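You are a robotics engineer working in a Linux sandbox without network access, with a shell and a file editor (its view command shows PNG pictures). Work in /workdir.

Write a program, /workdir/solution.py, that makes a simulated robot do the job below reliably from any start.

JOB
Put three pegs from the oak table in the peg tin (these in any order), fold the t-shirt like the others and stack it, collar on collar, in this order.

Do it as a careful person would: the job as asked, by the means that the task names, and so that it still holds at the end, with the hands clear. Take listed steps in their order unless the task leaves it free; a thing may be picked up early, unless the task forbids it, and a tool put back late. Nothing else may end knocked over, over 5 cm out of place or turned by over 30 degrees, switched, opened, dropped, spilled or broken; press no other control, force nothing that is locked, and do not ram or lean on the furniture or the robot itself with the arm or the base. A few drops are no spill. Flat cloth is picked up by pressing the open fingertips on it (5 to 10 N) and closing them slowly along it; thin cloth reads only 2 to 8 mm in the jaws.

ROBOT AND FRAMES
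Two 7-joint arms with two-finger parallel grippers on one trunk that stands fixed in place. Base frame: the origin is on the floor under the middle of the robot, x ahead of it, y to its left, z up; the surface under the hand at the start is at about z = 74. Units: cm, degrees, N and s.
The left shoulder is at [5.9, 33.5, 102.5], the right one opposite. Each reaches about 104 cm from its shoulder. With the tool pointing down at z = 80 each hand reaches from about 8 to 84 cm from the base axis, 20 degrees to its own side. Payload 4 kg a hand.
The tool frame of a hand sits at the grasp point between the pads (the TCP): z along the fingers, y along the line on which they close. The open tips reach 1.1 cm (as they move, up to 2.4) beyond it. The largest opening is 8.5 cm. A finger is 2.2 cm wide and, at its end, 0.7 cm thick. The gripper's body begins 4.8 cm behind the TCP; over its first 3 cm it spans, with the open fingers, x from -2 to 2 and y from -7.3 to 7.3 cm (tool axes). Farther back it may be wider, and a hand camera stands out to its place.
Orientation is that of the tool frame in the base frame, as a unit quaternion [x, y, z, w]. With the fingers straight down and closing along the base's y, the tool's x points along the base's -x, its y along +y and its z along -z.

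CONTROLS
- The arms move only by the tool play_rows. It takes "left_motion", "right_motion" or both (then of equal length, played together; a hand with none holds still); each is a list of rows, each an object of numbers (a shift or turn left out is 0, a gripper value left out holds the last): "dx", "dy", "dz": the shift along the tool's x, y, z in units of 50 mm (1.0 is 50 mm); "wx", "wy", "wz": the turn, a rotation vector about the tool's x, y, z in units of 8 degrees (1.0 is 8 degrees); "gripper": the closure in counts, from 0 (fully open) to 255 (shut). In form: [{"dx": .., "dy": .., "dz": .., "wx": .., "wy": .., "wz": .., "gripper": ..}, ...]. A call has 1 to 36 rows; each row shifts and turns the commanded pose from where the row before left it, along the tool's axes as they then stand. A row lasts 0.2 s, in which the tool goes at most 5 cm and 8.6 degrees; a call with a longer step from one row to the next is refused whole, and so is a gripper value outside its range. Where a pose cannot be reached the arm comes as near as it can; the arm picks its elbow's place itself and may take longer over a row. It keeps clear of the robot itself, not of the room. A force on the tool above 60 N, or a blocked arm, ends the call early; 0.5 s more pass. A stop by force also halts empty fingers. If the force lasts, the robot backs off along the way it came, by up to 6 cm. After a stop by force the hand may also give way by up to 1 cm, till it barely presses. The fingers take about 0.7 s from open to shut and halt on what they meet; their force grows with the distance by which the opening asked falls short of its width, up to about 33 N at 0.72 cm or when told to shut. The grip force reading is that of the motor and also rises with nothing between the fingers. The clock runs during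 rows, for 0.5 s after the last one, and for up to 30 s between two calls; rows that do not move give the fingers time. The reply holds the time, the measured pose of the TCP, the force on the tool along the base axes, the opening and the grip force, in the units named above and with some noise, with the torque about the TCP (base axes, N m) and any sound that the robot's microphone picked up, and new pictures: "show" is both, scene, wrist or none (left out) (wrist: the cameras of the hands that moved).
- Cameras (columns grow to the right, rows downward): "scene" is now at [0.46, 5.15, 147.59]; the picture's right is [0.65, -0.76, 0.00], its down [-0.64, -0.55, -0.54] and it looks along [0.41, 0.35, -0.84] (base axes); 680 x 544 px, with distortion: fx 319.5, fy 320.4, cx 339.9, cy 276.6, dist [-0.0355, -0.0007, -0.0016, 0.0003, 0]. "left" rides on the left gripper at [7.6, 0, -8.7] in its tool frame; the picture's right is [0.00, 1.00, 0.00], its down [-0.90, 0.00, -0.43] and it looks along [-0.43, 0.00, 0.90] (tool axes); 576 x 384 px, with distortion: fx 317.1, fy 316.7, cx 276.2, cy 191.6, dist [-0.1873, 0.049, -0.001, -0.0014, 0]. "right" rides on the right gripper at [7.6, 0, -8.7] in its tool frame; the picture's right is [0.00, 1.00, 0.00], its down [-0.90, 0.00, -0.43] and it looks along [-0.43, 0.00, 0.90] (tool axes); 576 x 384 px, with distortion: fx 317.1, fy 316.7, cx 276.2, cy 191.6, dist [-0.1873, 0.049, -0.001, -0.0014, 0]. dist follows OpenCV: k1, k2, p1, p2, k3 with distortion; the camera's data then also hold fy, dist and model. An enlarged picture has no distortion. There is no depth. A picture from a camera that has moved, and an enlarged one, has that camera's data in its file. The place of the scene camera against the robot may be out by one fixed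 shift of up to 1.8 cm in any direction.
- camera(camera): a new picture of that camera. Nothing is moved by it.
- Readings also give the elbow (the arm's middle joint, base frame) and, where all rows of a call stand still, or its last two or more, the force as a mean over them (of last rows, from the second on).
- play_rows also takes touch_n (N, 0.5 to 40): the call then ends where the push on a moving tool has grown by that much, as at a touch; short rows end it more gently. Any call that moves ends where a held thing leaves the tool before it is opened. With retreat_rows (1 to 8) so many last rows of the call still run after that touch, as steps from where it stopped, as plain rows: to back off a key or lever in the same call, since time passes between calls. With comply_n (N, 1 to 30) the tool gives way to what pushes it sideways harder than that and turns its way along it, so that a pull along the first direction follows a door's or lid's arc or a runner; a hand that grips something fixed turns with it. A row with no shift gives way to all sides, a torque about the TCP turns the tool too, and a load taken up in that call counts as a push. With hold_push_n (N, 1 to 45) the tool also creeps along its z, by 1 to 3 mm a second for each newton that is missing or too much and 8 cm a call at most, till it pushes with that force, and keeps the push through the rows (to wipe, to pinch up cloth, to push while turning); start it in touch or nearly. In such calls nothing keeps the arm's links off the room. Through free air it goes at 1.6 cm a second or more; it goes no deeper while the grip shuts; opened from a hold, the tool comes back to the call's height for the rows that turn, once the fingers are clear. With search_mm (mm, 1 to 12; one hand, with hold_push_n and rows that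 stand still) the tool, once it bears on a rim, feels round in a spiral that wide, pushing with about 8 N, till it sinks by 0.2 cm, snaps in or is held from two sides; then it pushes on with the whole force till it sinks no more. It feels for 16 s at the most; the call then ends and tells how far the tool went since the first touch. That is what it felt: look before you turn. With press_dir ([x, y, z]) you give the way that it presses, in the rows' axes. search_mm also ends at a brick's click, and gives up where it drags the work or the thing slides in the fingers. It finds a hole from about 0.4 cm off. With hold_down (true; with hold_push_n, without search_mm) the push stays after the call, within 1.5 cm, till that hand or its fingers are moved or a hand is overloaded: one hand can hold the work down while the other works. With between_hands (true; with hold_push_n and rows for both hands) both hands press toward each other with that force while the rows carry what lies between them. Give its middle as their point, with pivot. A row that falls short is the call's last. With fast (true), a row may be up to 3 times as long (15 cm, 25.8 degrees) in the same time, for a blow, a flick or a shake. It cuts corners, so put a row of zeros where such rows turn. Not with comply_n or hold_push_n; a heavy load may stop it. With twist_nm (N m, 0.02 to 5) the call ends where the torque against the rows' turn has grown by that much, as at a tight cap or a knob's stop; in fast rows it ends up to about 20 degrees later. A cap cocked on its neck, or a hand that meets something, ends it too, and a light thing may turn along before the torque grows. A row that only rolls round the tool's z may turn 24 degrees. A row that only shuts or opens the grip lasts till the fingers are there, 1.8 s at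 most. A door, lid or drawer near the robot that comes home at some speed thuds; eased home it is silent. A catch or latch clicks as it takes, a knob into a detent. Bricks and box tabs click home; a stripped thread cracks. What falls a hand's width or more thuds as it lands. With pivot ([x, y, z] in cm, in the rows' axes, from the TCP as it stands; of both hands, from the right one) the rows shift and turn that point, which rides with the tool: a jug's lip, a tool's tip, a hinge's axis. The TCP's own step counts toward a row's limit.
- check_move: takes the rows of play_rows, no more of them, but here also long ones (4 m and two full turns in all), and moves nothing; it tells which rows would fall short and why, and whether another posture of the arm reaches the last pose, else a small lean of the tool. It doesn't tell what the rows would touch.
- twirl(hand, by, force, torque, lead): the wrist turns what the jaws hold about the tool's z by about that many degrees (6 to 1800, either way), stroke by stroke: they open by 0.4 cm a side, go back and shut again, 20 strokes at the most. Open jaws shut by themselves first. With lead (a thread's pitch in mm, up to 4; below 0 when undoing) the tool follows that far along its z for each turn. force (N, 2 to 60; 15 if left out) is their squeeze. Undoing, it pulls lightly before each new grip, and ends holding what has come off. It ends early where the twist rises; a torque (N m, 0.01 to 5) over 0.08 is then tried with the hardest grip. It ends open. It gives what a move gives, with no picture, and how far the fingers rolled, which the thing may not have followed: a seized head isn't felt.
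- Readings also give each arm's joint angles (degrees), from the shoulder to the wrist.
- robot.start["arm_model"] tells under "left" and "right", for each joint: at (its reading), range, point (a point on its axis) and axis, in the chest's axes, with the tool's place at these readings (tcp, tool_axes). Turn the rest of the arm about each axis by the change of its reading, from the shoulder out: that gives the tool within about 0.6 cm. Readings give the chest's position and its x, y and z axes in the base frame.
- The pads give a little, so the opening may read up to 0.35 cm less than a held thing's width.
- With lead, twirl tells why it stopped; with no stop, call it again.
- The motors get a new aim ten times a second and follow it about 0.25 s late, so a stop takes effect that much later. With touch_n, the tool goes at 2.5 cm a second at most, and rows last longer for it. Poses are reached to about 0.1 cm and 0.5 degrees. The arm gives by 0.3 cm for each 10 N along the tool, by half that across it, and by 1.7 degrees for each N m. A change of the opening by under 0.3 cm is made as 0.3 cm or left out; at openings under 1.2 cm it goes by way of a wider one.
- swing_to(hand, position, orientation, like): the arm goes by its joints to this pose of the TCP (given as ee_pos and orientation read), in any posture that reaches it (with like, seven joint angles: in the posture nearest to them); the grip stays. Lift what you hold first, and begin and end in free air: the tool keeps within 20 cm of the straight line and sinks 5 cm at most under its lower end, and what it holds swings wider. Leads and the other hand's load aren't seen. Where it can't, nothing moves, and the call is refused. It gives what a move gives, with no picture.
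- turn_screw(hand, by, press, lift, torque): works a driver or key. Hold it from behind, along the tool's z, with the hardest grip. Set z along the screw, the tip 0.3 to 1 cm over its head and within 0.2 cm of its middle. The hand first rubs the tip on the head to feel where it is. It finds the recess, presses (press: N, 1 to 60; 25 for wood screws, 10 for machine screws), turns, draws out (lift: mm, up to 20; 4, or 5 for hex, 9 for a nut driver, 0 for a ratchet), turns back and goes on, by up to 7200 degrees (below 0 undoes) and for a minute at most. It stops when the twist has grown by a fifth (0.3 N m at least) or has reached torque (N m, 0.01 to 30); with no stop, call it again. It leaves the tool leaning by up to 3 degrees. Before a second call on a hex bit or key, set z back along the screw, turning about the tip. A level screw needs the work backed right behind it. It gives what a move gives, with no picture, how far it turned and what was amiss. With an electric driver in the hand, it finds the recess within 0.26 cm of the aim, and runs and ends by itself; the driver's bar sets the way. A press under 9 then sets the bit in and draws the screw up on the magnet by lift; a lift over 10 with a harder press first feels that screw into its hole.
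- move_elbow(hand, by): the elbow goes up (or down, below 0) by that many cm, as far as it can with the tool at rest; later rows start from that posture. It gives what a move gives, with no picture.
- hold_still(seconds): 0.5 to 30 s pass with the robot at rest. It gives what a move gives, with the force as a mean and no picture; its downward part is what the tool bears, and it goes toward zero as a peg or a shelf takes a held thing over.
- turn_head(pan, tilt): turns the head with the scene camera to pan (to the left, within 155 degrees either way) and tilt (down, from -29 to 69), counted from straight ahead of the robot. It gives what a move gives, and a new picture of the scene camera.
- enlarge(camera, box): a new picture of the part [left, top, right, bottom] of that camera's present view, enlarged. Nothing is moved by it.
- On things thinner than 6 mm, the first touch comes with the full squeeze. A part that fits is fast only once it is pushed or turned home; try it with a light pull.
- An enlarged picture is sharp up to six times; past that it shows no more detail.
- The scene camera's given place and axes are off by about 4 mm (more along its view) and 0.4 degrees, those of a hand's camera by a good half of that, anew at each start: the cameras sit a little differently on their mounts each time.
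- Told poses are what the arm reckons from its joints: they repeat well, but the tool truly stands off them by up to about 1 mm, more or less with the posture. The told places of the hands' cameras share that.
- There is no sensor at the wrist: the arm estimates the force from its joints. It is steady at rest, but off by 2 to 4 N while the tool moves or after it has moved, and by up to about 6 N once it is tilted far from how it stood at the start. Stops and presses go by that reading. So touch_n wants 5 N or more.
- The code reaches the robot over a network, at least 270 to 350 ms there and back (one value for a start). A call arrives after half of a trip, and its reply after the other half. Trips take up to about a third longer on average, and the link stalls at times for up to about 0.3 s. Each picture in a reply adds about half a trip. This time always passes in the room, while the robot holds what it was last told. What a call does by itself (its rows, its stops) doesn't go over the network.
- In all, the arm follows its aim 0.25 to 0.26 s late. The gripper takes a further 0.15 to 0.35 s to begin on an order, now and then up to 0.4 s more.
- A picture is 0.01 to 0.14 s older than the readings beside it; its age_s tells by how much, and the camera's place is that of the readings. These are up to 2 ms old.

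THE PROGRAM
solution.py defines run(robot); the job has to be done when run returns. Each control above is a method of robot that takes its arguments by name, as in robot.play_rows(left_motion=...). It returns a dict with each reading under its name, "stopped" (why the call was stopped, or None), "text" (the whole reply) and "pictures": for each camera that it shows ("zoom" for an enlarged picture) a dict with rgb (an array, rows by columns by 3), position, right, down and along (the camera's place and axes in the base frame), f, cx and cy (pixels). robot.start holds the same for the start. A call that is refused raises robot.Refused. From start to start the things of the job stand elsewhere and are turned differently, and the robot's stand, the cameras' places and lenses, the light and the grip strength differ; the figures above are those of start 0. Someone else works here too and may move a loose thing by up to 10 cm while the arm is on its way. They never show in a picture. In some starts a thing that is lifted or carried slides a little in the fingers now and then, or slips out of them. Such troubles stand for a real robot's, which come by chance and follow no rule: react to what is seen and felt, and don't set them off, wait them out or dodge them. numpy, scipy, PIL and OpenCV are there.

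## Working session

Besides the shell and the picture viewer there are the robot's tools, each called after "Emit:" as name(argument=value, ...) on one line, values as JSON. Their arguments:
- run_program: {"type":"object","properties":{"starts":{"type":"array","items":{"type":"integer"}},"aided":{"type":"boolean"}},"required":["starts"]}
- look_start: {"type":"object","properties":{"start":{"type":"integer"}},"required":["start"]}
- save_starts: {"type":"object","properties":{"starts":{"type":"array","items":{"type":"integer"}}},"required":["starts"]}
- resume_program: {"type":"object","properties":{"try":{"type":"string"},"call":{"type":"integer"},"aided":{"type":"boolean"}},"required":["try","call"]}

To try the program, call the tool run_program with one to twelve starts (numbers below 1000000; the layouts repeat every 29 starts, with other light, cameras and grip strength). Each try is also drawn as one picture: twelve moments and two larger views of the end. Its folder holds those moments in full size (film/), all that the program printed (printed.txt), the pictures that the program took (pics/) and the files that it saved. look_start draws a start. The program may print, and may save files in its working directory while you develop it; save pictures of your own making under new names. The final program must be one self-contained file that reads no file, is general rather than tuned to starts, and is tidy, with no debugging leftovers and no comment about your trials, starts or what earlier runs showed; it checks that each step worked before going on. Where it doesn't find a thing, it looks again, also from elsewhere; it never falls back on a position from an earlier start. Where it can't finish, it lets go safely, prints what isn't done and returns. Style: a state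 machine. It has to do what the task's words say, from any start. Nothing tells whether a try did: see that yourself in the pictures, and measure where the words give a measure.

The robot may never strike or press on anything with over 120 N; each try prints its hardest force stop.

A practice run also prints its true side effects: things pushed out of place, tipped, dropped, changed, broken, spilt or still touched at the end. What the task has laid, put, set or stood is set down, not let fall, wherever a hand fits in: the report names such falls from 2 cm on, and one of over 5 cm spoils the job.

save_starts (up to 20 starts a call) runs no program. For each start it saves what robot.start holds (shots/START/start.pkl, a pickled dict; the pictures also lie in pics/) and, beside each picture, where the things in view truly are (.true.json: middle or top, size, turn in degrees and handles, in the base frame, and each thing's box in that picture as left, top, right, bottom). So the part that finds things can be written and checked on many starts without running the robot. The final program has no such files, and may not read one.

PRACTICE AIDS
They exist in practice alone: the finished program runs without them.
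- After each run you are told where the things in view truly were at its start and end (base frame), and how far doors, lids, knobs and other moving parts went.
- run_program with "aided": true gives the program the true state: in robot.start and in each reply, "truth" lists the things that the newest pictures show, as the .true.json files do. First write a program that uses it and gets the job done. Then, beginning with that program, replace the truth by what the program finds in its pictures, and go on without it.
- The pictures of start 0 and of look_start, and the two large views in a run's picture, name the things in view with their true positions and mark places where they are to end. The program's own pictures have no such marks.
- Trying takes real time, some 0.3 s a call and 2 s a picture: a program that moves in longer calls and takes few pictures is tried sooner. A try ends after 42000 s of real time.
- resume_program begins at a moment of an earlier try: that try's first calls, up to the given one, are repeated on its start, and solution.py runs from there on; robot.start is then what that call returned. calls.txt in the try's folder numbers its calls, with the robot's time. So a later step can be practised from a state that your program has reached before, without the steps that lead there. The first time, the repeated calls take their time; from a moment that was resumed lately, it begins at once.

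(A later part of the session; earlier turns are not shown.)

```bash
cd /workdir && ls && cat dev/mk.sh && wc -l src/*.py && nproc
```

```text
__pycache__
dev
old4
old5
old6
old7
old8
old9
pics
runs
shots
solution.py
src
start0
tmp
#!/bin/bash
# mk.sh OUT [trace]
cd /workdir; cat src/arms.py src/view.py src/scene.py src/shirt.py src/plan.py src/job.py > $1
[ -n "$2" ] && cat dev/trace.py >> $1
exit 0
  334 src/arms.py
  587 src/job.py
  311 src/plan.py
  206 src/scene.py
  120 src/shirt.py
  110 src/view.py
 1668 total
2
```

```bash
cd /workdir && dev/mk.sh solution.py && python3 -c "import solution" && cat src/arms.py src/view.py
```

```text
"""Put three pegs in the peg tin, then fold the t-shirt and stack it on the pile.

The heaped shirt is hung up and drawn out on the table till it lies flat, front up. Its sides are then folded under,
and the strip is hung by its middle and drawn over the pile, so that the collar comes to lie on top. The steps are the
states of `Job`, at the end of this file. Lengths are in cm, angles in degrees and forces in N, all in the base frame.
"""
import re
from collections import namedtuple
from contextlib import suppress
from functools import partial
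from itertools import product

import cv2
import numpy as np
from scipy import ndimage, optimize
from scipy.spatial.transform import Rotation

HANDS = ("left", "right")
SIDE = {"left": 1, "right": -1}
SHOULDER = {hand: np.array([6.0, 33.0 * SIDE[hand], 102.5]) for hand in HANDS}
UPPER_ARM, FOREARM, HAND_LENGTH = 42.1, 31.4, 33.35
FINGER = 2.4  # from the TCP to the ends of the shut fingers
TABLE = 74.0
UP = np.array([0.0, 0.0, 1.0])


class Trouble(Exception):
    """A step did not go as it should."""


class OutOfSight(Trouble):
    """A thing is not in the head's picture."""


# ---------------------------------------------------------------- geometry

def dot(first, second):
    return np.einsum("...i,...i->...", first, second)


def length(vector):
    return np.sqrt(dot(vector, vector))


def unit(vector):
    return vector / (length(vector)[..., None] + 1e-9)


def heading(degrees):
    return np.stack([np.cos(np.radians(degrees)), np.sin(np.radians(degrees))], axis=-1)


def bearing(vector):
    return np.degrees(np.arctan2(vector[..., 1], vector[..., 0]))


def wrap(degrees, period=360.0):
    return (degrees + period / 2) % period - period / 2


def across(vector):
    """The vector turned a quarter turn to the left."""
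    return np.stack([-vector[..., 1], vector[..., 0]], axis=-1)


def with_z(xy, z):
    return np.stack(np.broadcast_arrays(xy[..., 0], xy[..., 1], z), axis=-1)


def above(xy, height):
    """The point at a height over the table."""
    return with_z(xy, TABLE + height)


def grid(*ranges):
    """Every combination of the ranges' values, one flat array for each range."""
    return [values.ravel() for values in np.meshgrid(*ranges, indexing="ij")]


def straight(points):
    """The ends of the straight line through a row of points, and the most by which a point misses it."""
    shares = np.linspace(0, 1, len(points))
    slope, start = np.polyfit(shares, points, 1)
    return start, start + slope, length(points - start - shares[:, None] * slope).max()


def over(value, easy, limit):
    """A cost that is zero as far as `easy`, one at `limit` and steep beyond it."""
    share = np.maximum((value - easy) / (limit - easy), 0)
    return np.minimum(share, 1) ** 3 + 30 * np.maximum(share - 1, 0)


# ---------------------------------------------------------------- postures

# The fingertips' place, the way the fingers point, and the bearing of the camera's side of the hand.
Posture = namedtuple("Posture", "tip pointing yaw cost opening", defaults=(0.0, None))


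def aim(direction, lean):
    """Straight down, leant toward a bearing."""
    return with_z(heading(direction) * np.sin(np.radians(lean))[..., None], -np.cos(np.radians(lean)))


def camera_side(pointing, yaw):
    level = with_z(heading(yaw), 0.0)
    return unit(level - pointing * dot(level, pointing)[..., None])


def tool_axes(posture):
    side = camera_side(posture.pointing, posture.yaw)
    return Rotation.from_matrix(np.column_stack([side, np.cross(posture.pointing, side), posture.pointing]))


def outward(hand, tip):
    return bearing(tip[..., :2] - SHOULDER[hand][:2])


def arm_joints(hand, tip, pointing):
    """The elbow, held upright, and the wrist."""
    wrist = tip - HAND_LENGTH * pointing
    span, along = length(wrist - SHOULDER[hand])[..., None], unit(wrist - SHOULDER[hand])
    out = np.minimum((span ** 2 + UPPER_ARM ** 2 - FOREARM ** 2) / (2 * span), UPPER_ARM)
    return SHOULDER[hand] + along * out + unit(UP - along * along[..., 2:]) * np.sqrt(UPPER_ARM ** 2 - out ** 2), wrist


def effort(hand, tip, pointing, yaw, other=None):
    """How near a posture comes to the arm's limits, to the table and to the other hand's fingertips."""
    elbow, wrist = arm_joints(hand, tip, pointing)
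    reach, forearm = wrist - SHOULDER[hand], unit(wrist - elbow)
    span, swing = length(reach), bearing(reach)
    camera = tip + 7.6 * camera_side(pointing, yaw) - 11.1 * pointing
    out = unit(reach[..., :2])
    slopes = [np.degrees(np.arctan2(dot(link[..., :2], out), -link[..., 2])) for link in (forearm, pointing)]
    lean = np.degrees(np.arccos(-pointing[..., 2]))
    cost = (over(span, 60, 71.5) + over(span, 38, 31) + over(-SIDE[hand] * swing, 55, 82)
            + over(dot(forearm, pointing), 0.1, -0.3) + over(slopes[0] - slopes[1], 30, -25)
            + over(abs(yaw - swing), 100, 160) + over(lean - 4 * (tip[..., 2] - TABLE), 22, 53)
            + over(camera[..., 2] - TABLE, 9, 6))
    if other is not None:
        apart = (other - tip)[..., :2]
        room = np.maximum(length(apart) / 2, length(apart) - 11)
        for point, radius, margin in ((camera, 3, 3), (tip - 12 * pointing, 4.5, 2), (wrist, 5, 7)):
            cost = cost + over(room - radius - dot((point - tip)[..., :2], unit(apart)), margin, 0.3)
    return cost


def cheapest(tip, pointings, yaws, costs):
    """The best of the postures that lie along the last axis of the costs."""
    pick = costs.argmin(axis=-1)[..., None]
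    pointing = np.take_along_axis(np.broadcast_to(pointings, costs.shape + (3,)), pick[..., None], -2)[..., 0, :]
    yaw = np.take_along_axis(np.broadcast_to(yaws, costs.shape), pick, -1)[..., 0]
    return Posture(tip, pointing, yaw, costs.min(axis=-1))


def roll(pointing, yaw):
    """How much the fingers lean toward the camera's side, which twists pinched cloth in its own plane."""
    return dot(pointing[..., :2], heading(yaw))


def hold_posture(hand, tip, yaw, other=None, wish=None, keep_roll=None):
    """The easiest posture with a given yaw; if they can, the fingers point as `wish` does and keep a roll."""
    swerves, leans = grid(np.arange(-180.0, 180, 30 if keep_roll is None else 10),
                          [0.0, 8, 16, 24, 32, 39, 46, 52, 59, 67, 75, 82, 88])
    useful = np.where(leans == 0, swerves == 0, (leans < 35) | (abs(swerves) < 70))
    yaw, out = np.asarray(yaw)[..., None], outward(hand, tip)[..., None]
    pointings = aim(out + swerves[useful], leans[useful])
    costs = effort(hand, tip[..., None, :], pointings, yaw, None if other is None else other[..., None, :])
    if wish is None:
        costs += 0.3 * length(pointings - aim(out, 18)) ** 2
    else:
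        costs += length(pointings - wish[..., None, :]) ** 2
    if keep_roll is not None:
        costs += 5 * (roll(pointings, yaw) - keep_roll) ** 2
    return cheapest(tip, pointings, yaw, costs)


def pinch_posture(hand, tip, ridge, skew, other=None, steep=80, flips=(0.0, 180.0)):
    """The easiest posture with level fingertips that pinch up a ridge along a bearing.

    The ridge may be off by `skew`, or by twice that if need be. A lean of `steep` costs one. `flips` are the ends of
    the ridge that the camera may face.
    """
    skews, flips, leans = grid([-2, -1.4, -0.9, -0.45, 0, 0.45, 0.9, 1.4, 2], flips,
                               [-22.0, -15, -7, 0, 9, 17, 24, 30, 36, 42, 48])
    out = outward(hand, tip)[..., None]
    yaws = out + wrap(np.asarray(ridge)[..., None] + flips + skews * skew - out)
    pointings = aim(yaws, leans)
    costs = effort(hand, tip[..., None, :], pointings, yaws, None if other is None else other[..., None, :])
    costs += 0.4 * skews ** 2 + (leans / steep) ** 2 + 0.1 * ((yaws - out) / 90) ** 2
    return cheapest(tip, pointings, yaws, costs)


def crowding(postures):
    """How near the arms come to each other."""
    if len(postures) < 2:
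        return 0.0
    points = []
    for hand, posture in postures.items():
        elbow, wrist = arm_joints(hand, posture.tip, posture.pointing)
        links = ((SHOULDER[hand], elbow), (elbow, wrist), (wrist, posture.tip - 9 * posture.pointing))
        points.append(np.stack([a + (b - a) * share for a, b in links for share in (0, 0.25, 0.5, 0.75)], axis=-2))
    return over(length(points[0][..., None, :] - points[1][..., None, :, :]).min(axis=(-1, -2)), 22, 12.5)


def total(postures):
    return sum(posture.cost for posture in postures.values()) + crowding(postures)


# ---------------------------------------------------------------- arms

class Arms:
    """Moves the hands through postures and keeps the newest readings."""

    def __init__(self, robot):
        self.robot = robot
        self.now = dict(robot.start)

    def call(self, control, **arguments):
        try:
            reply = getattr(self.robot, control)(**arguments)
        except self.robot.Refused as refusal:
            raise Trouble(f"{control} was refused: {refusal}") from refusal
        self.now.update(reply)
        return reply

    def axes(self, hand):
        return Rotation.from_quat(self.now[hand + "_orientation"])

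    def tip(self, hand):
        return self.now[hand + "_ee_pos"] + self.axes(hand).apply(FINGER * UP)

    def posture(self, hand):
        _, closing, pointing = self.axes(hand).as_matrix().T
        out = outward(hand, self.tip(hand))
        return Posture(self.tip(hand), pointing, out + wrap(bearing(closing) + 90 - out))

    def opening(self, hand):
        return self.now[hand + "_opening"]

    def rows(self, stations, pace):
        """Rows that take the hands from station to station in step, and how many of them lead to each station."""
        poses = {hand: (self.tip(hand), self.axes(hand)) for hand in stations[0]}
        rows, counts = {hand: [] for hand in poses}, []
        for station in stations:
            legs, count = {}, 1
            for hand, (tip, axes) in poses.items():
                shift, turn = station[hand].tip - tip, (axes.inv() * tool_axes(station[hand])).as_rotvec()
                far = length(shift) + FINGER * length(turn[:2])
                count = max(count, int(np.ceil(max(far / 4.9 / pace, np.degrees(length(turn)) / 8.4 / max(pace, 1)))))
                legs[hand] = shift, turn
            for hand, (shift, turn) in legs.items():
                step = Rotation.from_rotvec(turn / count)
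                for _ in range(count):
                    tip, axes = poses[hand]
                    poses[hand] = tip + shift / count, axes * step
                    along = axes.inv().apply(shift / count) + FINGER * (UP - step.apply(UP))
                    row = dict(zip(("dx", "dy", "dz", "wx", "wy", "wz"), [*along / 5, *np.degrees(turn) / count / 8]))
                    if station[hand].opening is not None:
                        row["gripper"] = closure(station[hand].opening)
                    rows[hand].append({name: float(value) for name, value in row.items()})
            counts.append(count)
        return rows, np.cumsum(counts)

    def move(self, stations, pace=1.0, **options):
        """Play the stations, each a posture for every moving hand. Tells whether a touch ended the move.

        Where a hand falls only a little short of a row, the move goes on from there.
        """
        if pace > 1:
            options["fast"] = True
        for _ in range(10):
            rows, ends = self.rows(stations, pace)
            reply = self.call("play_rows", **{hand + "_motion": rows[hand][:36] for hand in rows}, **options)
            if reply["stopped"] and "touch_n" in options and "left the tool" not in reply["stopped"]:
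                return True
            short = re.search(r"row (\d+)[^\n]*short by ([\d.]+) cm", reply["text"])
            if reply["stopped"] or "out of reach" in reply["text"] and not (short and float(short[2]) < 3.5):
                break
            stations = [station for station, end in zip(stations, ends) if end > (int(short[1]) if short else 36)]
            if not stations:
                return False
        raise Trouble(reply["stopped"] or "a hand fell short")

    def grip(self, hands, opening):
        self.call("play_rows", **{hand + "_motion": [{"gripper": closure(opening)}] for hand in hands})

    def arcs(self, goals, opening=None):
        """Stations that take the hands round their shoulders to the goals' places and yaws."""
        stations = [{} for _ in range(4)]
        for hand, goal in goals.items():
            start, end = (np.array([outward(hand, p.tip), length((p.tip - SHOULDER[hand])[:2]), p.tip[2], p.yaw])
                          for p in (self.posture(hand), goal))
            for index, station in enumerate(stations, 1):
                angle, radius, z, yaw = start + (end - start) * index / len(stations)
                tip = with_z(SHOULDER[hand][:2] + radius * heading(angle), z)
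                others = [other.tip for name, other in goals.items() if name != hand and index == len(stations)]
                station[hand] = hold_posture(hand, tip, yaw, *others)._replace(opening=opening)
        return stations

    @staticmethod
    def parking(hand):
        tip = above(SHOULDER[hand][:2] + 46 * heading(72.0 * SIDE[hand]), 30)
        return hold_posture(hand, tip, outward(hand, tip))

    def parked(self, hand):
        return length(self.tip(hand) - self.parking(hand).tip) < 2

    def reset(self, hand):
        """Swing to the parking place with the elbow upright."""
        goal = self.parking(hand)
        self.call("swing_to", hand=hand, position=(goal.tip - FINGER * goal.pointing).tolist(),
                  orientation=tool_axes(goal).as_quat().tolist(), like=[-72, 21, 0, 77, 0, 82, 0])

    def park(self):
        """Raise the hands and take them out to the sides, clear of the head's view."""
        away = {hand: self.posture(hand) for hand in HANDS if not self.parked(hand)}
        if away:
            tips = {hand: with_z(now.tip, max(now.tip[2], TABLE + 24)) for hand, now in away.items()}
            with suppress(Trouble):
                self.move([{hand: hold_posture(hand, tips[hand], now.yaw, partner(tips, hand))
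                            for hand, now in away.items()}], 1.5)
                self.move(self.arcs({hand: self.parking(hand) for hand in away}), 1.5)
        for hand in sorted(HANDS, key=lambda name: -SIDE[name] * self.tip(name)[1]):
            if not self.parked(hand) or max(abs(self.now[hand + "_joint angles"][joint]) for joint in (2, 4)) > 30:
                self.reset(hand)


def closure(opening):
    return float(255 * (1 - opening / 8.5))


def partner(places, hand):
    """The other hand's place, if it has one."""
    return next((place for name, place in places.items() if name != hand), None)


# ---------------------------------------------------------------- pictures

CELL = 0.25  # the side of one cell of the plan view
PLAN = np.stack(np.meshgrid(np.arange(12.0, 120.0, CELL), np.arange(-90.0, 100.0, CELL), indexing="ij"), axis=-1)


def sample(field, xy):
    """The values of a plan-view field at places on the table."""
    index = np.rint((np.asarray(xy)[..., :2] - PLAN[0, 0]) / CELL).astype(int)
    return field[np.clip(index[..., 0], 0, len(PLAN) - 1), np.clip(index[..., 1], 0, PLAN.shape[1] - 1)]


def smooth_sample(field, xy):
    return ndimage.map_coordinates(field, np.moveaxis((xy - PLAN[0, 0]) / CELL, -1, 0), order=1, mode="nearest")


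def filled(polygon):
    """The plan-view mask of a polygon."""
    corners = np.rint((np.asarray(polygon)[:, 1::-1] - PLAN[0, 0, ::-1]) / CELL).astype(np.int32)
    return cv2.fillPoly(np.zeros(PLAN.shape[:2], np.uint8), [corners], 1) > 0


def depth(mask):
    """How far inside the mask each cell lies; negative outside."""
    inside, outside = (cv2.distanceTransform(part.astype(np.uint8), cv2.DIST_L2, 5) for part in (mask, ~mask))
    return np.where(mask, inside - 0.5, 0.5 - outside) * CELL


def opened(mask, radius):
    return depth(depth(mask) > radius) > -radius


def closed(mask, radius):
    return ~opened(~mask, radius)


def pieces(mask, least_area):
    """The connected parts of a mask, the largest first."""
    labels, _ = ndimage.label(mask)
    areas = np.bincount(labels.ravel())[1:] * CELL ** 2
    return [labels == index + 1 for index in np.argsort(-areas) if areas[index] >= least_area]


def outline(mask):
    """The outer edge of a mask as a ring of places."""
    contours, _ = cv2.findContours(mask.astype(np.uint8), cv2.RETR_EXTERNAL, cv2.CHAIN_APPROX_NONE)
    ring = max(contours, key=len)[:, 0, ::-1] * CELL + PLAN[0, 0]
    return ndimage.gaussian_filter1d(ring, 1.5, axis=0, mode="wrap")


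def placed(points, origin, angle):
    """Points given in a frame whose first axis has this bearing, as places on the table."""
    points, axis = np.asarray(points, float), heading(angle)[..., None, :]
    return origin[..., None, :] + points[..., :1] * axis + points[..., 1:] * across(axis)


def both_sides(points):
    return np.concatenate([points, np.asarray(points)[::-1] * [1, -1]])


def rectangle(centre, angle, size):
    return placed(np.array([[1, 1], [-1, 1], [-1, -1], [1, -1]]) * np.asarray(size) / 2, centre, angle)


def fit(field, shape, guess, prior=lambda _: ()):
    """The numbers that put the points of shape(numbers) where the field is zero, and the points' mean miss."""
    def misses(change):
        return np.append(smooth_sample(field, shape(guess + change)), prior(guess + change))

    change = optimize.least_squares(lambda x: misses(x - 100), np.full(len(guess), 100.0), loss="cauchy", f_scale=0.6,
                                    diff_step=1e-3, max_nfev=40).x - 100
    return guess + change, np.minimum(abs(smooth_sample(field, shape(guess + change))), 4).mean()


class View:
    """A picture with the place of its camera."""

    def __init__(self, picture, correction=0.0):
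        self.rgb = np.array(picture["rgb"])
        self.position = np.asarray(picture["position"], float) + correction
        self.axes = np.array([picture["right"], picture["down"], picture["along"]], float)
        self.focal = np.array([picture["f"], picture.get("fy") or picture["f"]])
        self.centre = np.array([picture["cx"], picture["cy"]])
        self.lens = np.zeros(5) if picture.get("dist") is None else picture["dist"]

    def pixels(self, points):
        local = (np.asarray(points, float) - self.position) @ self.axes.T
        x, y = np.moveaxis(local[..., :2] / np.maximum(local[..., 2:], 1e-3), -1, 0)
        k1, k2, p1, p2, _ = self.lens
        square = np.minimum(x * x + y * y, 2.5)
        gain = 1 + k1 * square + k2 * square ** 2
        bent = np.stack([x * gain + 2 * p1 * x * y + p2 * (square + 2 * x * x),
                         y * gain + 2 * p2 * x * y + p1 * (square + 2 * y * y)], axis=-1)
        return self.centre + self.focal * bent

    def ray(self, pixel):
        """The way to what a pixel of an enlarged picture shows."""
        return unit(np.append((pixel - self.centre) / self.focal, 1) @ self.axes)

    def behind(self, points):
        """The places on the table that these points hide."""
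        rays = points - self.position
        return (self.position + rays * (self.position[2] - TABLE) / -rays[..., 2:])[..., :2]

    def plan(self, height):
        """The picture as seen from straight above at a height over the table; black where nothing is seen."""
        pixels = np.clip(self.pixels(above(PLAN, height)), -9, 9000).astype(np.float32)
        return cv2.remap(self.rgb, pixels, None, cv2.INTER_LINEAR).astype(np.float32)
```

```bash
cd /workdir && cat src/scene.py src/shirt.py
```

```text
# ---------------------------------------------------------------- the table and the rigid things on it

TABLE_SIZE = np.array([72.0, 100.0])
FOLDED_SIZE = np.array([24.4, 21.4])
# The pile has rounded edges: the box that it seems to be from the side, and its outline from above.
PILE_SIZE, PILE_HEIGHT = np.array([23.0, 20.6]), 3.7
PILE_OUTLINE = np.array([[-11.4, 3], [-11, 7], [-9, 9.8], [-6, 10], [-2, 10.2], [2, 10.3], [6, 10.5], [8, 10.5],
                         [11.2, 7], [11.1, 0], [10.6, -7], [8, -10.1], [6, -10.2], [2, -10.3], [-2, -10.2],
                         [-6, -9.8], [-9, -9.3], [-11.3, -7], [-11.7, -3]])
TIN_SIZE, TIN_HEIGHT = np.array([15.0, 10.0]), 4.5
PEG_WIDTH = 1.6
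Place = namedtuple("Place", "centre angle")


def blueness(picture):
    return np.log((picture[..., 2] + 3) / (picture[..., 0] + 3))


def find_table(view):
    """The middle of the table-sized rectangle that is paler than the room beyond each of its sides, as oak is."""
    plan, cells = view.plan(0), (TABLE_SIZE / CELL).astype(int)
    seen, pale = plan.sum(axis=-1) > 0, np.log(plan + 3) @ [-2.0, 1.0, 1.0]
    pale -= np.median(pale[seen & (length(PLAN - [60, 0]) < 35)])
    wood = depth(seen & (pale < 0.8)) > 2
    score = 2 * ndimage.uniform_filter(seen * np.clip(1 + pale / 0.3, 0, 1), cells, mode="constant")
    for axis, way in product((0, 1), (-1, 1)):
        steps = ndimage.gaussian_filter(pale, np.roll([3, 12], axis), order=np.roll([1, 0], axis)) / 0.008
        edges = way * steps / (1 + abs(steps)) * wood
        lines = ndimage.uniform_filter1d(edges, cells[1 - axis], 1 - axis, mode="constant")
        lines = ndimage.gaussian_filter1d(ndimage.maximum_filter1d(lines, 9, axis), 4, axis)
        score = score + ndimage.shift(lines, np.roll([way * cells[axis] // 2, 0], axis), order=0)
    return PLAN[np.unravel_index(np.argmax(score * (abs(PLAN[..., 0] - 65) < 20)), score.shape)]


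def box_outline(view, centre, angle, size, height):
    """Places along the outline of a box as the camera sees it against the table."""
    corners = rectangle(centre, angle, size)
    points = []
    for start, end in zip(corners, np.roll(corners, -1, axis=0)):
        edge = start + (end - start) * np.linspace(0.2, 0.8, 7)[:, None]
        side_shows = dot(across(start - end), view.position[:2] - start) > 0
        points.append(view.behind(above(edge, 0 if side_shows else height)))
    return np.concatenate(points)


def fit_box(view, mask, size, height, guesses):
    """The place of a box that best explains a mask, and the mean miss of its outline."""
    field = depth(mask)
    fits = [fit(field, lambda x: box_outline(view, x[:2], x[2], size, height), np.append(*guess)) for guess in guesses]
    numbers, miss = min(fits, key=lambda result: result[1])
    return Place(numbers[:2], numbers[2]), miss


def turned_guesses(view, mask, height):
    middle = PLAN[mask].mean(axis=0)
    middle += (view.position[:2] - middle) * height / 2 / (view.position[2] - TABLE)
    return [Place(middle, angle) for angle in range(0, 180, 30)]


def tin_below(view, expected):
    """The tin's place in a hand's picture, found by the end of its rim that the fingers do not hide; else None."""
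    plan = view.plan(TIN_HEIGHT)
    blue = opened((blueness(plan) > 0.47) & (plan[..., 2] > 20) & (length(PLAN - expected.centre) < 19), 0.2)
    parts = pieces(closed(blue, 5), 25)
    if not parts:
        return None
    hull = filled(cv2.convexHull(PLAN[parts[0]].astype(np.float32))[:, 0])
    angle = expected.angle + 180 * (dot(heading(expected.angle), view.axes[1, :2]) > 0)
    end, side = [[0.5, aside] for aside in (0.1, 0.2, 0.3)], [[along, 0.5] for along in np.linspace(0, 0.38, 6)]
    rim = both_sides(end + side) * TIN_SIZE
    middle = PLAN[hull].mean(axis=0)
    middle += (dot(PLAN[hull] - middle, heading(angle)).max() - TIN_SIZE[0] / 2) * heading(angle)
    numbers, miss = fit(depth(hull), lambda x: placed(rim, x[:2], x[2]), np.append(middle, angle))
    return Place(numbers[:2], numbers[2]) if miss < 0.8 else None


def find_pegs(view, bare, clear):
    """The pegs on the bare table, the clearest first. A peg is a bar lighter than the wood on both its sides."""
    plan = view.plan(PEG_WIDTH / 2)
    light = np.log(plan[..., :2].mean(axis=-1) + 3)
    shade = ndimage.grey_closing(light, 4)
    blue = blueness(plan)
    bare = bare & (depth(plan.sum(axis=-1) > 0) > 1)
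    if not bare.any():
        return []
    wood = bare & (blue < np.median(blue[bare]) + 0.4) & (shade > np.median(shade[bare]) - 0.5)
    ground = ndimage.gaussian_filter(shade * wood, 16) / (ndimage.gaussian_filter(1.0 * wood, 16) + 1e-6)
    relief = np.minimum(shade - ndimage.grey_opening(light, 4), 0.5)
    glow = np.float32((np.clip(shade - ground, -0.03, 0.4) + 0.6 * relief) * wood)
    cells = np.stack(np.meshgrid(*[np.arange(-28, 29) * CELL] * 2, indexing="ij"), axis=-1)
    angles, scores = np.arange(0.0, 180, 5), []
    for angle in angles:
        along, aside = dot(cells, heading(angle)), dot(cells, heading(angle + 90))
        bar, flank = abs(aside) < 0.55, (abs(along) < 5) & (abs(abs(aside) - 2) < 0.7)
        parts = [bar & (abs(along - middle) < 1.6) for middle in (-3.2, 0, 3.2)]
        parts += [flank & (aside < 0), flank & (aside > 0), bar & (abs(abs(along) - 6) < 0.8)]
        means = np.array([cv2.filter2D(glow, -1, np.float32(part / part.sum())) for part in parts])
        scores.append((means[:3].min(axis=0) + means[:3].mean(axis=0)) / 2 - means[3:].max(axis=0))
    best, turn = np.max(scores, axis=0), np.argmax(scores, axis=0)
    peaks = np.argwhere((best == ndimage.maximum_filter(best, 21)) & (best > clear))
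    return [Place(PLAN[cell], angles[turn[cell]]) for cell in sorted(map(tuple, peaks), key=lambda cell: -best[cell])]


def fingertip_ray(view, tip, axes):
    """The way in which an enlarged picture shows the ends of a hand's shut fingers against the wood."""
    brown = ndimage.gaussian_filter(view.rgb @ [1.0, 0.0, -1.0], 1.5)
    pixels = np.stack(np.meshgrid(np.arange(brown.shape[1]), np.arange(brown.shape[0])), axis=-1)
    expected = view.pixels(tip)
    near = length(pixels - expected) < 5 * view.focal[0] / length(tip - view.position)
    labels, count = ndimage.label(ndimage.binary_opening(near & (brown < 0.33 * np.median(brown[near])), iterations=3))
    if count == 0:
        raise Trouble("the fingers are not in the picture")
    finger = pixels[labels == 1 + np.bincount(labels.ravel())[1:].argmax()]
    ways = heading(bearing(expected - view.pixels(tip - axes.apply(UP))) + np.array([-35, 35]))
    corners = view.pixels(tip + axes.apply(with_z(rectangle(np.zeros(2), 0.0, (1.4, 1.4)), 0.0)))
    return view.ray(expected + np.linalg.solve(ways, (finger @ ways.T).max(axis=0) - (corners @ ways.T).max(axis=0)))


class Scene:
    """What one picture shows on the table. Colour tells wood, white cloth and the blue tin apart."""

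    def __init__(self, view, table):
        self.view, self.plan = view, view.plan(0)
        self.top = filled(rectangle(table, 0.0, TABLE_SIZE))
        light = self.plan.mean(axis=-1)
        blue = blueness(self.plan)
        inner = (depth(self.top) > 3) & (light > 0)
        wood = inner & (blue < np.percentile(blue[inner], 25) + 0.3)
        self.blue = np.where((depth(self.top) > -3.5) & (light > 8), blue - np.median(blue[wood]), 0)
        self.light = light / np.median(light[wood])
        self.tin_mask = self.find_tin_mask()
        white = (self.blue > 0.43) & (self.light > 0.22) & (depth(self.tin_mask) < -0.8)
        self.white = opened(ndimage.binary_fill_holes(closed(opened(white, 0.2), 0.4)), 0.4)

    def find_tin_mask(self):
        hulls = [filled(cv2.convexHull(outline(piece).astype(np.float32))[:, 0])
                 for piece in pieces(closed((self.blue > 1.15) & (self.light < 0.9), 0.4), 15)]
        fits = [hull for hull in hulls if 130 < hull.sum() * CELL ** 2 < 330]
        return max(fits, key=lambda hull: self.blue[hull].mean(), default=np.zeros_like(self.top))

    def tin(self):
        if not self.tin_mask.any():
            return None
        guesses = turned_guesses(self.view, self.tin_mask, TIN_HEIGHT)
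        place, miss = fit_box(self.view, self.tin_mask, TIN_SIZE, TIN_HEIGHT, guesses)
        return place if miss < 0.8 else None

    def pile(self, last=None):
        """The pile's place; its angle is the way to the collar, the end without stripes."""
        found = []
        for piece in pieces(self.white, 400):
            guesses = turned_guesses(self.view, piece, PILE_HEIGHT) + [last] * (last is not None)
            place, miss = fit_box(self.view, piece, PILE_SIZE, PILE_HEIGHT, guesses)
            to_collar = self.away_from_stripes(place) if miss < 0.8 else np.zeros(2)
            if length(to_collar) > 4:
                angle = place.angle + 90 * np.rint(wrap(bearing(to_collar) - place.angle) / 90)
                found.append(fit_box(self.view, piece, PILE_SIZE, PILE_HEIGHT, [Place(place.centre, wrap(angle))]))
        return min(found, key=lambda result: result[1])[0] if found else None

    def on_pile(self, places, lower=0.0):
        """Where places on the pile's top are seen against the table."""
        return self.view.behind(above(places, PILE_HEIGHT - lower))

    def away_from_stripes(self, pile):
        """The way from the bluest and darkest part of a pile's top to its middle."""
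        top = filled(self.on_pile(rectangle(*pile, PILE_SIZE - 2)))
        striped = self.blue[top] - 0.3 * np.log(self.light[top] + 0.05)
        return self.on_pile(pile.centre) - np.median(PLAN[top][striped >= np.percentile(striped, 90)], axis=0)

    def cloth_on(self, place):
        """The piece of white cloth that covers a place's middle; else None."""
        return next((piece for piece in pieces(self.white, 300) if sample(piece, self.on_pile(place.centre))), None)

    def pile_below(self, expected):
        """The pile's place in a picture from straight above it; else None."""
        piece = self.cloth_on(expected)
        if piece is None:
            return None
        middle = expected.centre + PLAN[piece].mean(axis=0) - self.on_pile(expected.centre)
        numbers, miss = fit(depth(piece), lambda x: self.on_pile(placed(PILE_OUTLINE, x[:2], x[2]), 0.5),
                            np.append(middle, expected.angle))
        return Place(numbers[:2], numbers[2]) if miss < 0.6 and abs(numbers[2] - expected.angle) < 20 else None

    def overhangs(self, pile):
        """How far the cloth on the pile stands out past each of its four edges, in a picture from straight above it."""
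        piece = self.cloth_on(pile)
        if piece is None:
            raise Trouble("the pile is not under the hand")
        eye, piece = self.view.position, opened(piece & (self.blue > 0.7 * np.median(self.blue[piece])), 0.7)
        edge = eye[:2] + (outline(piece) - eye[:2]) * (1 - (PILE_HEIGHT + 1) / (eye[2] - TABLE))
        edge = placed(edge - pile.centre, np.zeros(2), -pile.angle)
        return np.array([edge.max(axis=0), -edge.min(axis=0)]) - FOLDED_SIZE / 2

    def covered(self, place, size, height):
        corners = rectangle(*place, size)
        points = np.concatenate([corners, self.view.behind(above(corners, height))])
        return filled(cv2.convexHull(points.astype(np.float32))[:, 0])

    def cloth(self):
        return np.any([np.zeros_like(self.top), *pieces(self.white, 60)], axis=0)

    def bare(self):
        """The part of the table that is neither cloth nor tin."""
        return (depth(self.top) > 0.7) & (depth(self.cloth() | self.tin_mask) < -1.0)


# ---------------------------------------------------------------- the shirt

# The shirt's pattern is the flat shirt, measured from the hem's middle: toward the collar, and to the left.
SHIRT_LENGTH, HALF_WIDTH = 48.5, 17.3
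HALF_OUTLINE = np.array([[0, 17.3], [29.3, 17.3], [28.5, 21.3], [37.5, 26.5], [43.3, 15.5], [47.1, 7],
                         [48.5, 5.4], [47.3, 3], [46.9, 0]])
HALF_SLEEVE_SWING = np.array([[0, 17.3], [19, 17.3], [24, 27], [42, 28], [48.5, 8]])
HALF_STRIPES = np.array([[5.3, 12.6], [32, 12.6]])
NECK = np.array([[46.0, 0.0]])
FOLD_WIDTH = 19.7  # between the side folds; hung by its middle, the strip widens to the pile's size at its ends
FIRST_CREASE, SECOND_CREASE = 0.55, 0.25  # how far beyond the pinches the creases of the side folds form
CREEP = 0.6  # how far the first crease rolls outward while the second side is folded
FOLD_LINE = FOLD_WIDTH / 2 - FIRST_CREASE - CREEP  # from the middle line to the pinches
PATTERN_AT = np.array([40.0, 0.0])  # where the pattern lies in the plan-view fields of it
FLAT, SLEEVE_SWING, STRIPES = (depth(filled(both_sides(half) + PATTERN_AT))
                               for half in (HALF_OUTLINE, HALF_SLEEVE_SWING, HALF_STRIPES))


def slopes(field, blur):
    return np.stack(np.gradient(ndimage.gaussian_filter(field, blur)), axis=-1)


def shoulder_line(asides):
    """The pattern's upper edge at these distances from its middle line."""
    return np.stack([np.interp(abs(asides), HALF_OUTLINE[:2:-1, 1], HALF_OUTLINE[:2:-1, 0]), asides], axis=-1)


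class Shirt:
    """The loose shirt, taken at the height at which its edge lies; `free` are the places that a hand can pinch."""

    def __init__(self, scene, mask, height, free):
        seen_at = scene.view.behind(above(PLAN, height))
        self.mask, self.free = sample(mask, seen_at), free
        self.shade, self.blue = np.log(sample(scene.light, seen_at) + 0.05), sample(scene.blue, seen_at)
        self.field, self.ring, self.centre = depth(self.mask), outline(self.mask), PLAN[self.mask].mean(axis=0)
        self.place, self.face_up = self.match()

    def stripes(self):
        """Places, 3 cm apart, with stripes, and the bearings across them. A stripe is both darker and bluer."""
        bluer, darker = (slopes(field, 1) @ [1, 1j] * (self.field > 1.2) for field in (self.blue, -self.shade))
        strength, grain = (ndimage.gaussian_filter(bluer * other, 5)[::12, ::12] for other in (darker.conj(), darker))
        striped = (np.minimum(strength.real, abs(grain)) > 1e-3) & (self.field[::12, ::12] > 1.5)
        return PLAN[::12, ::12][striped], np.degrees(np.angle(grain[striped])) / 2

    def match(self):
        """The pattern's place that best explains edge and stripes (None for a heap), and whether the front is up."""
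        run = np.cumsum(length(self.ring - np.roll(self.ring, 1, axis=0)))
        edge = self.ring[np.searchsorted(run, np.arange(0, run[-1], 2))]
        inward, flat_inward = sample(bearing(slopes(self.field, 4)), edge), bearing(slopes(FLAT, 4))
        marks, ways = self.stripes()
        centres, found = np.stack(grid(np.arange(12.0, 38), np.arange(-13.0, 14)), axis=-1), []
        for angle in np.arange(0.0, 360, 3):
            on_edge, on_marks = (placed(points - self.centre, centres + PATTERN_AT, -angle) for points in (edge, marks))
            askew = wrap(sample(flat_inward, on_edge) + angle - inward)
            agrees = np.exp(-(sample(FLAT, on_edge) / 1.6) ** 2 - (askew / 25) ** 2)
            weights = np.where(abs(on_edge[..., 1]) > HALF_WIDTH + 2, 0.6, 1)
            outside = np.clip((-sample(SLEEVE_SWING, on_edge) - 1.5) / 3, 0, 1)
            front = 9 * np.clip(1 + sample(STRIPES, on_marks) / 2, 0, 1) @ np.exp(-(wrap(ways - angle, 180) / 20) ** 2)
            scores = 2 * (agrees * weights - outside).sum(axis=-1) + 0.06 * front
            best = scores.argmax()
            found.append((scores[best], Place(placed(-centres[[best]], self.centre, angle)[0], angle), front[best]))
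        score, place, front = max(found, key=lambda result: result[0])
        return place if score > 47 else None, front > 60

    def at(self, points):
        """Where places of the pattern lie on the table."""
        return placed(points, *self.place)

    def inside(self, point, margin):
        """The nearest place that can be pinched with this much cloth all round it."""
        field = np.where(self.free, self.field, np.minimum(self.field, 0.1))
        places = PLAN[field >= min(margin, field.max())]
        return places[length(places - point).argmin()]

    def extreme(self, direction):
        return self.ring[dot(self.ring, direction).argmax()]

    def ends(self):
        """The ends of a heap; first those that stick far out and lie smooth, as a sleeve or a corner does."""
        out = -sample(depth(opened(self.mask, min(4.5, self.field.max() - 0.5))), self.ring)
        ends = np.flatnonzero(out == ndimage.maximum_filter1d(out, 31, mode="wrap"))
        patches = [self.shade[(self.field > 0.8) & (length(PLAN - self.ring[end]) < 3.5)] for end in ends]
        roughness = [0.02 + (patch.std() if len(patch) > 8 else 1) for patch in patches]
        return self.ring[ends[np.argsort(-out[ends] / roughness)]]

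    def crossing(self, point, direction):
        """Where a line through a place on the cloth leaves it, behind and ahead."""
        ends = []
        for way in (-1, 1):
            steps = point + way * np.arange(0, 70, 0.1)[:, None] * direction
            ends.append(steps[np.argmax(smooth_sample(self.field, steps) < 0)])
        return np.array(ends)

    def fit_top(self, asides, expected):
        """The pattern's place as a stretch of its upper edge tells it; None unless that lies flat and as expected."""
        top = shoulder_line(asides) - [SHIRT_LENGTH, 0]
        guesses = placed([[SHIRT_LENGTH + up, aside] for up, aside in product((-2, 1), (-3, 0, 3))], *expected)
        fits = [fit(self.field, lambda x: placed(top, x[:2], x[2]), np.append(guess, expected.angle),
                    lambda x: [0.06 * (x[2] - expected.angle)]) for guess in guesses]
        numbers, miss = min(fits, key=lambda result: result[1])
        if miss > 0.65 or length(numbers[:2] - guesses.mean(axis=0)) > 5.5 or abs(numbers[2] - expected.angle) > 18:
            return None
        return Place(numbers[:2] - SHIRT_LENGTH * heading(numbers[2]), numbers[2])

    def collar(self, side):
        """The pattern's place as the collar and the shoulder of one side (1 is the left) tell it."""
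        return self.fit_top(side * np.arange(-8, 13, 0.7), self.place)

    def fold_line(self, side):
        """The shoulder's end and the hem's end of a side's fold; None unless the cloth lies flat along it."""
        collar, along = self.collar(side), heading(self.place.angle)
        over_hem = self.at([[12, side * aside] for aside in (FOLD_LINE, 6, 13)])
        hem = np.array([self.crossing(point, along)[0] for point in over_hem])
        if collar is None or np.ptp(dot(hem, along)) > 2.5:
            return None
        line = np.linspace(placed(shoulder_line(np.array([side * FOLD_LINE])), *collar)[0], hem[0], 9)
        flat = 43.9 < length(line[0] - line[-1]) < 49.5 and sample(self.field, line[2:-1]).min() > 3
        return (line[0], line[-1]) if flat else None
```

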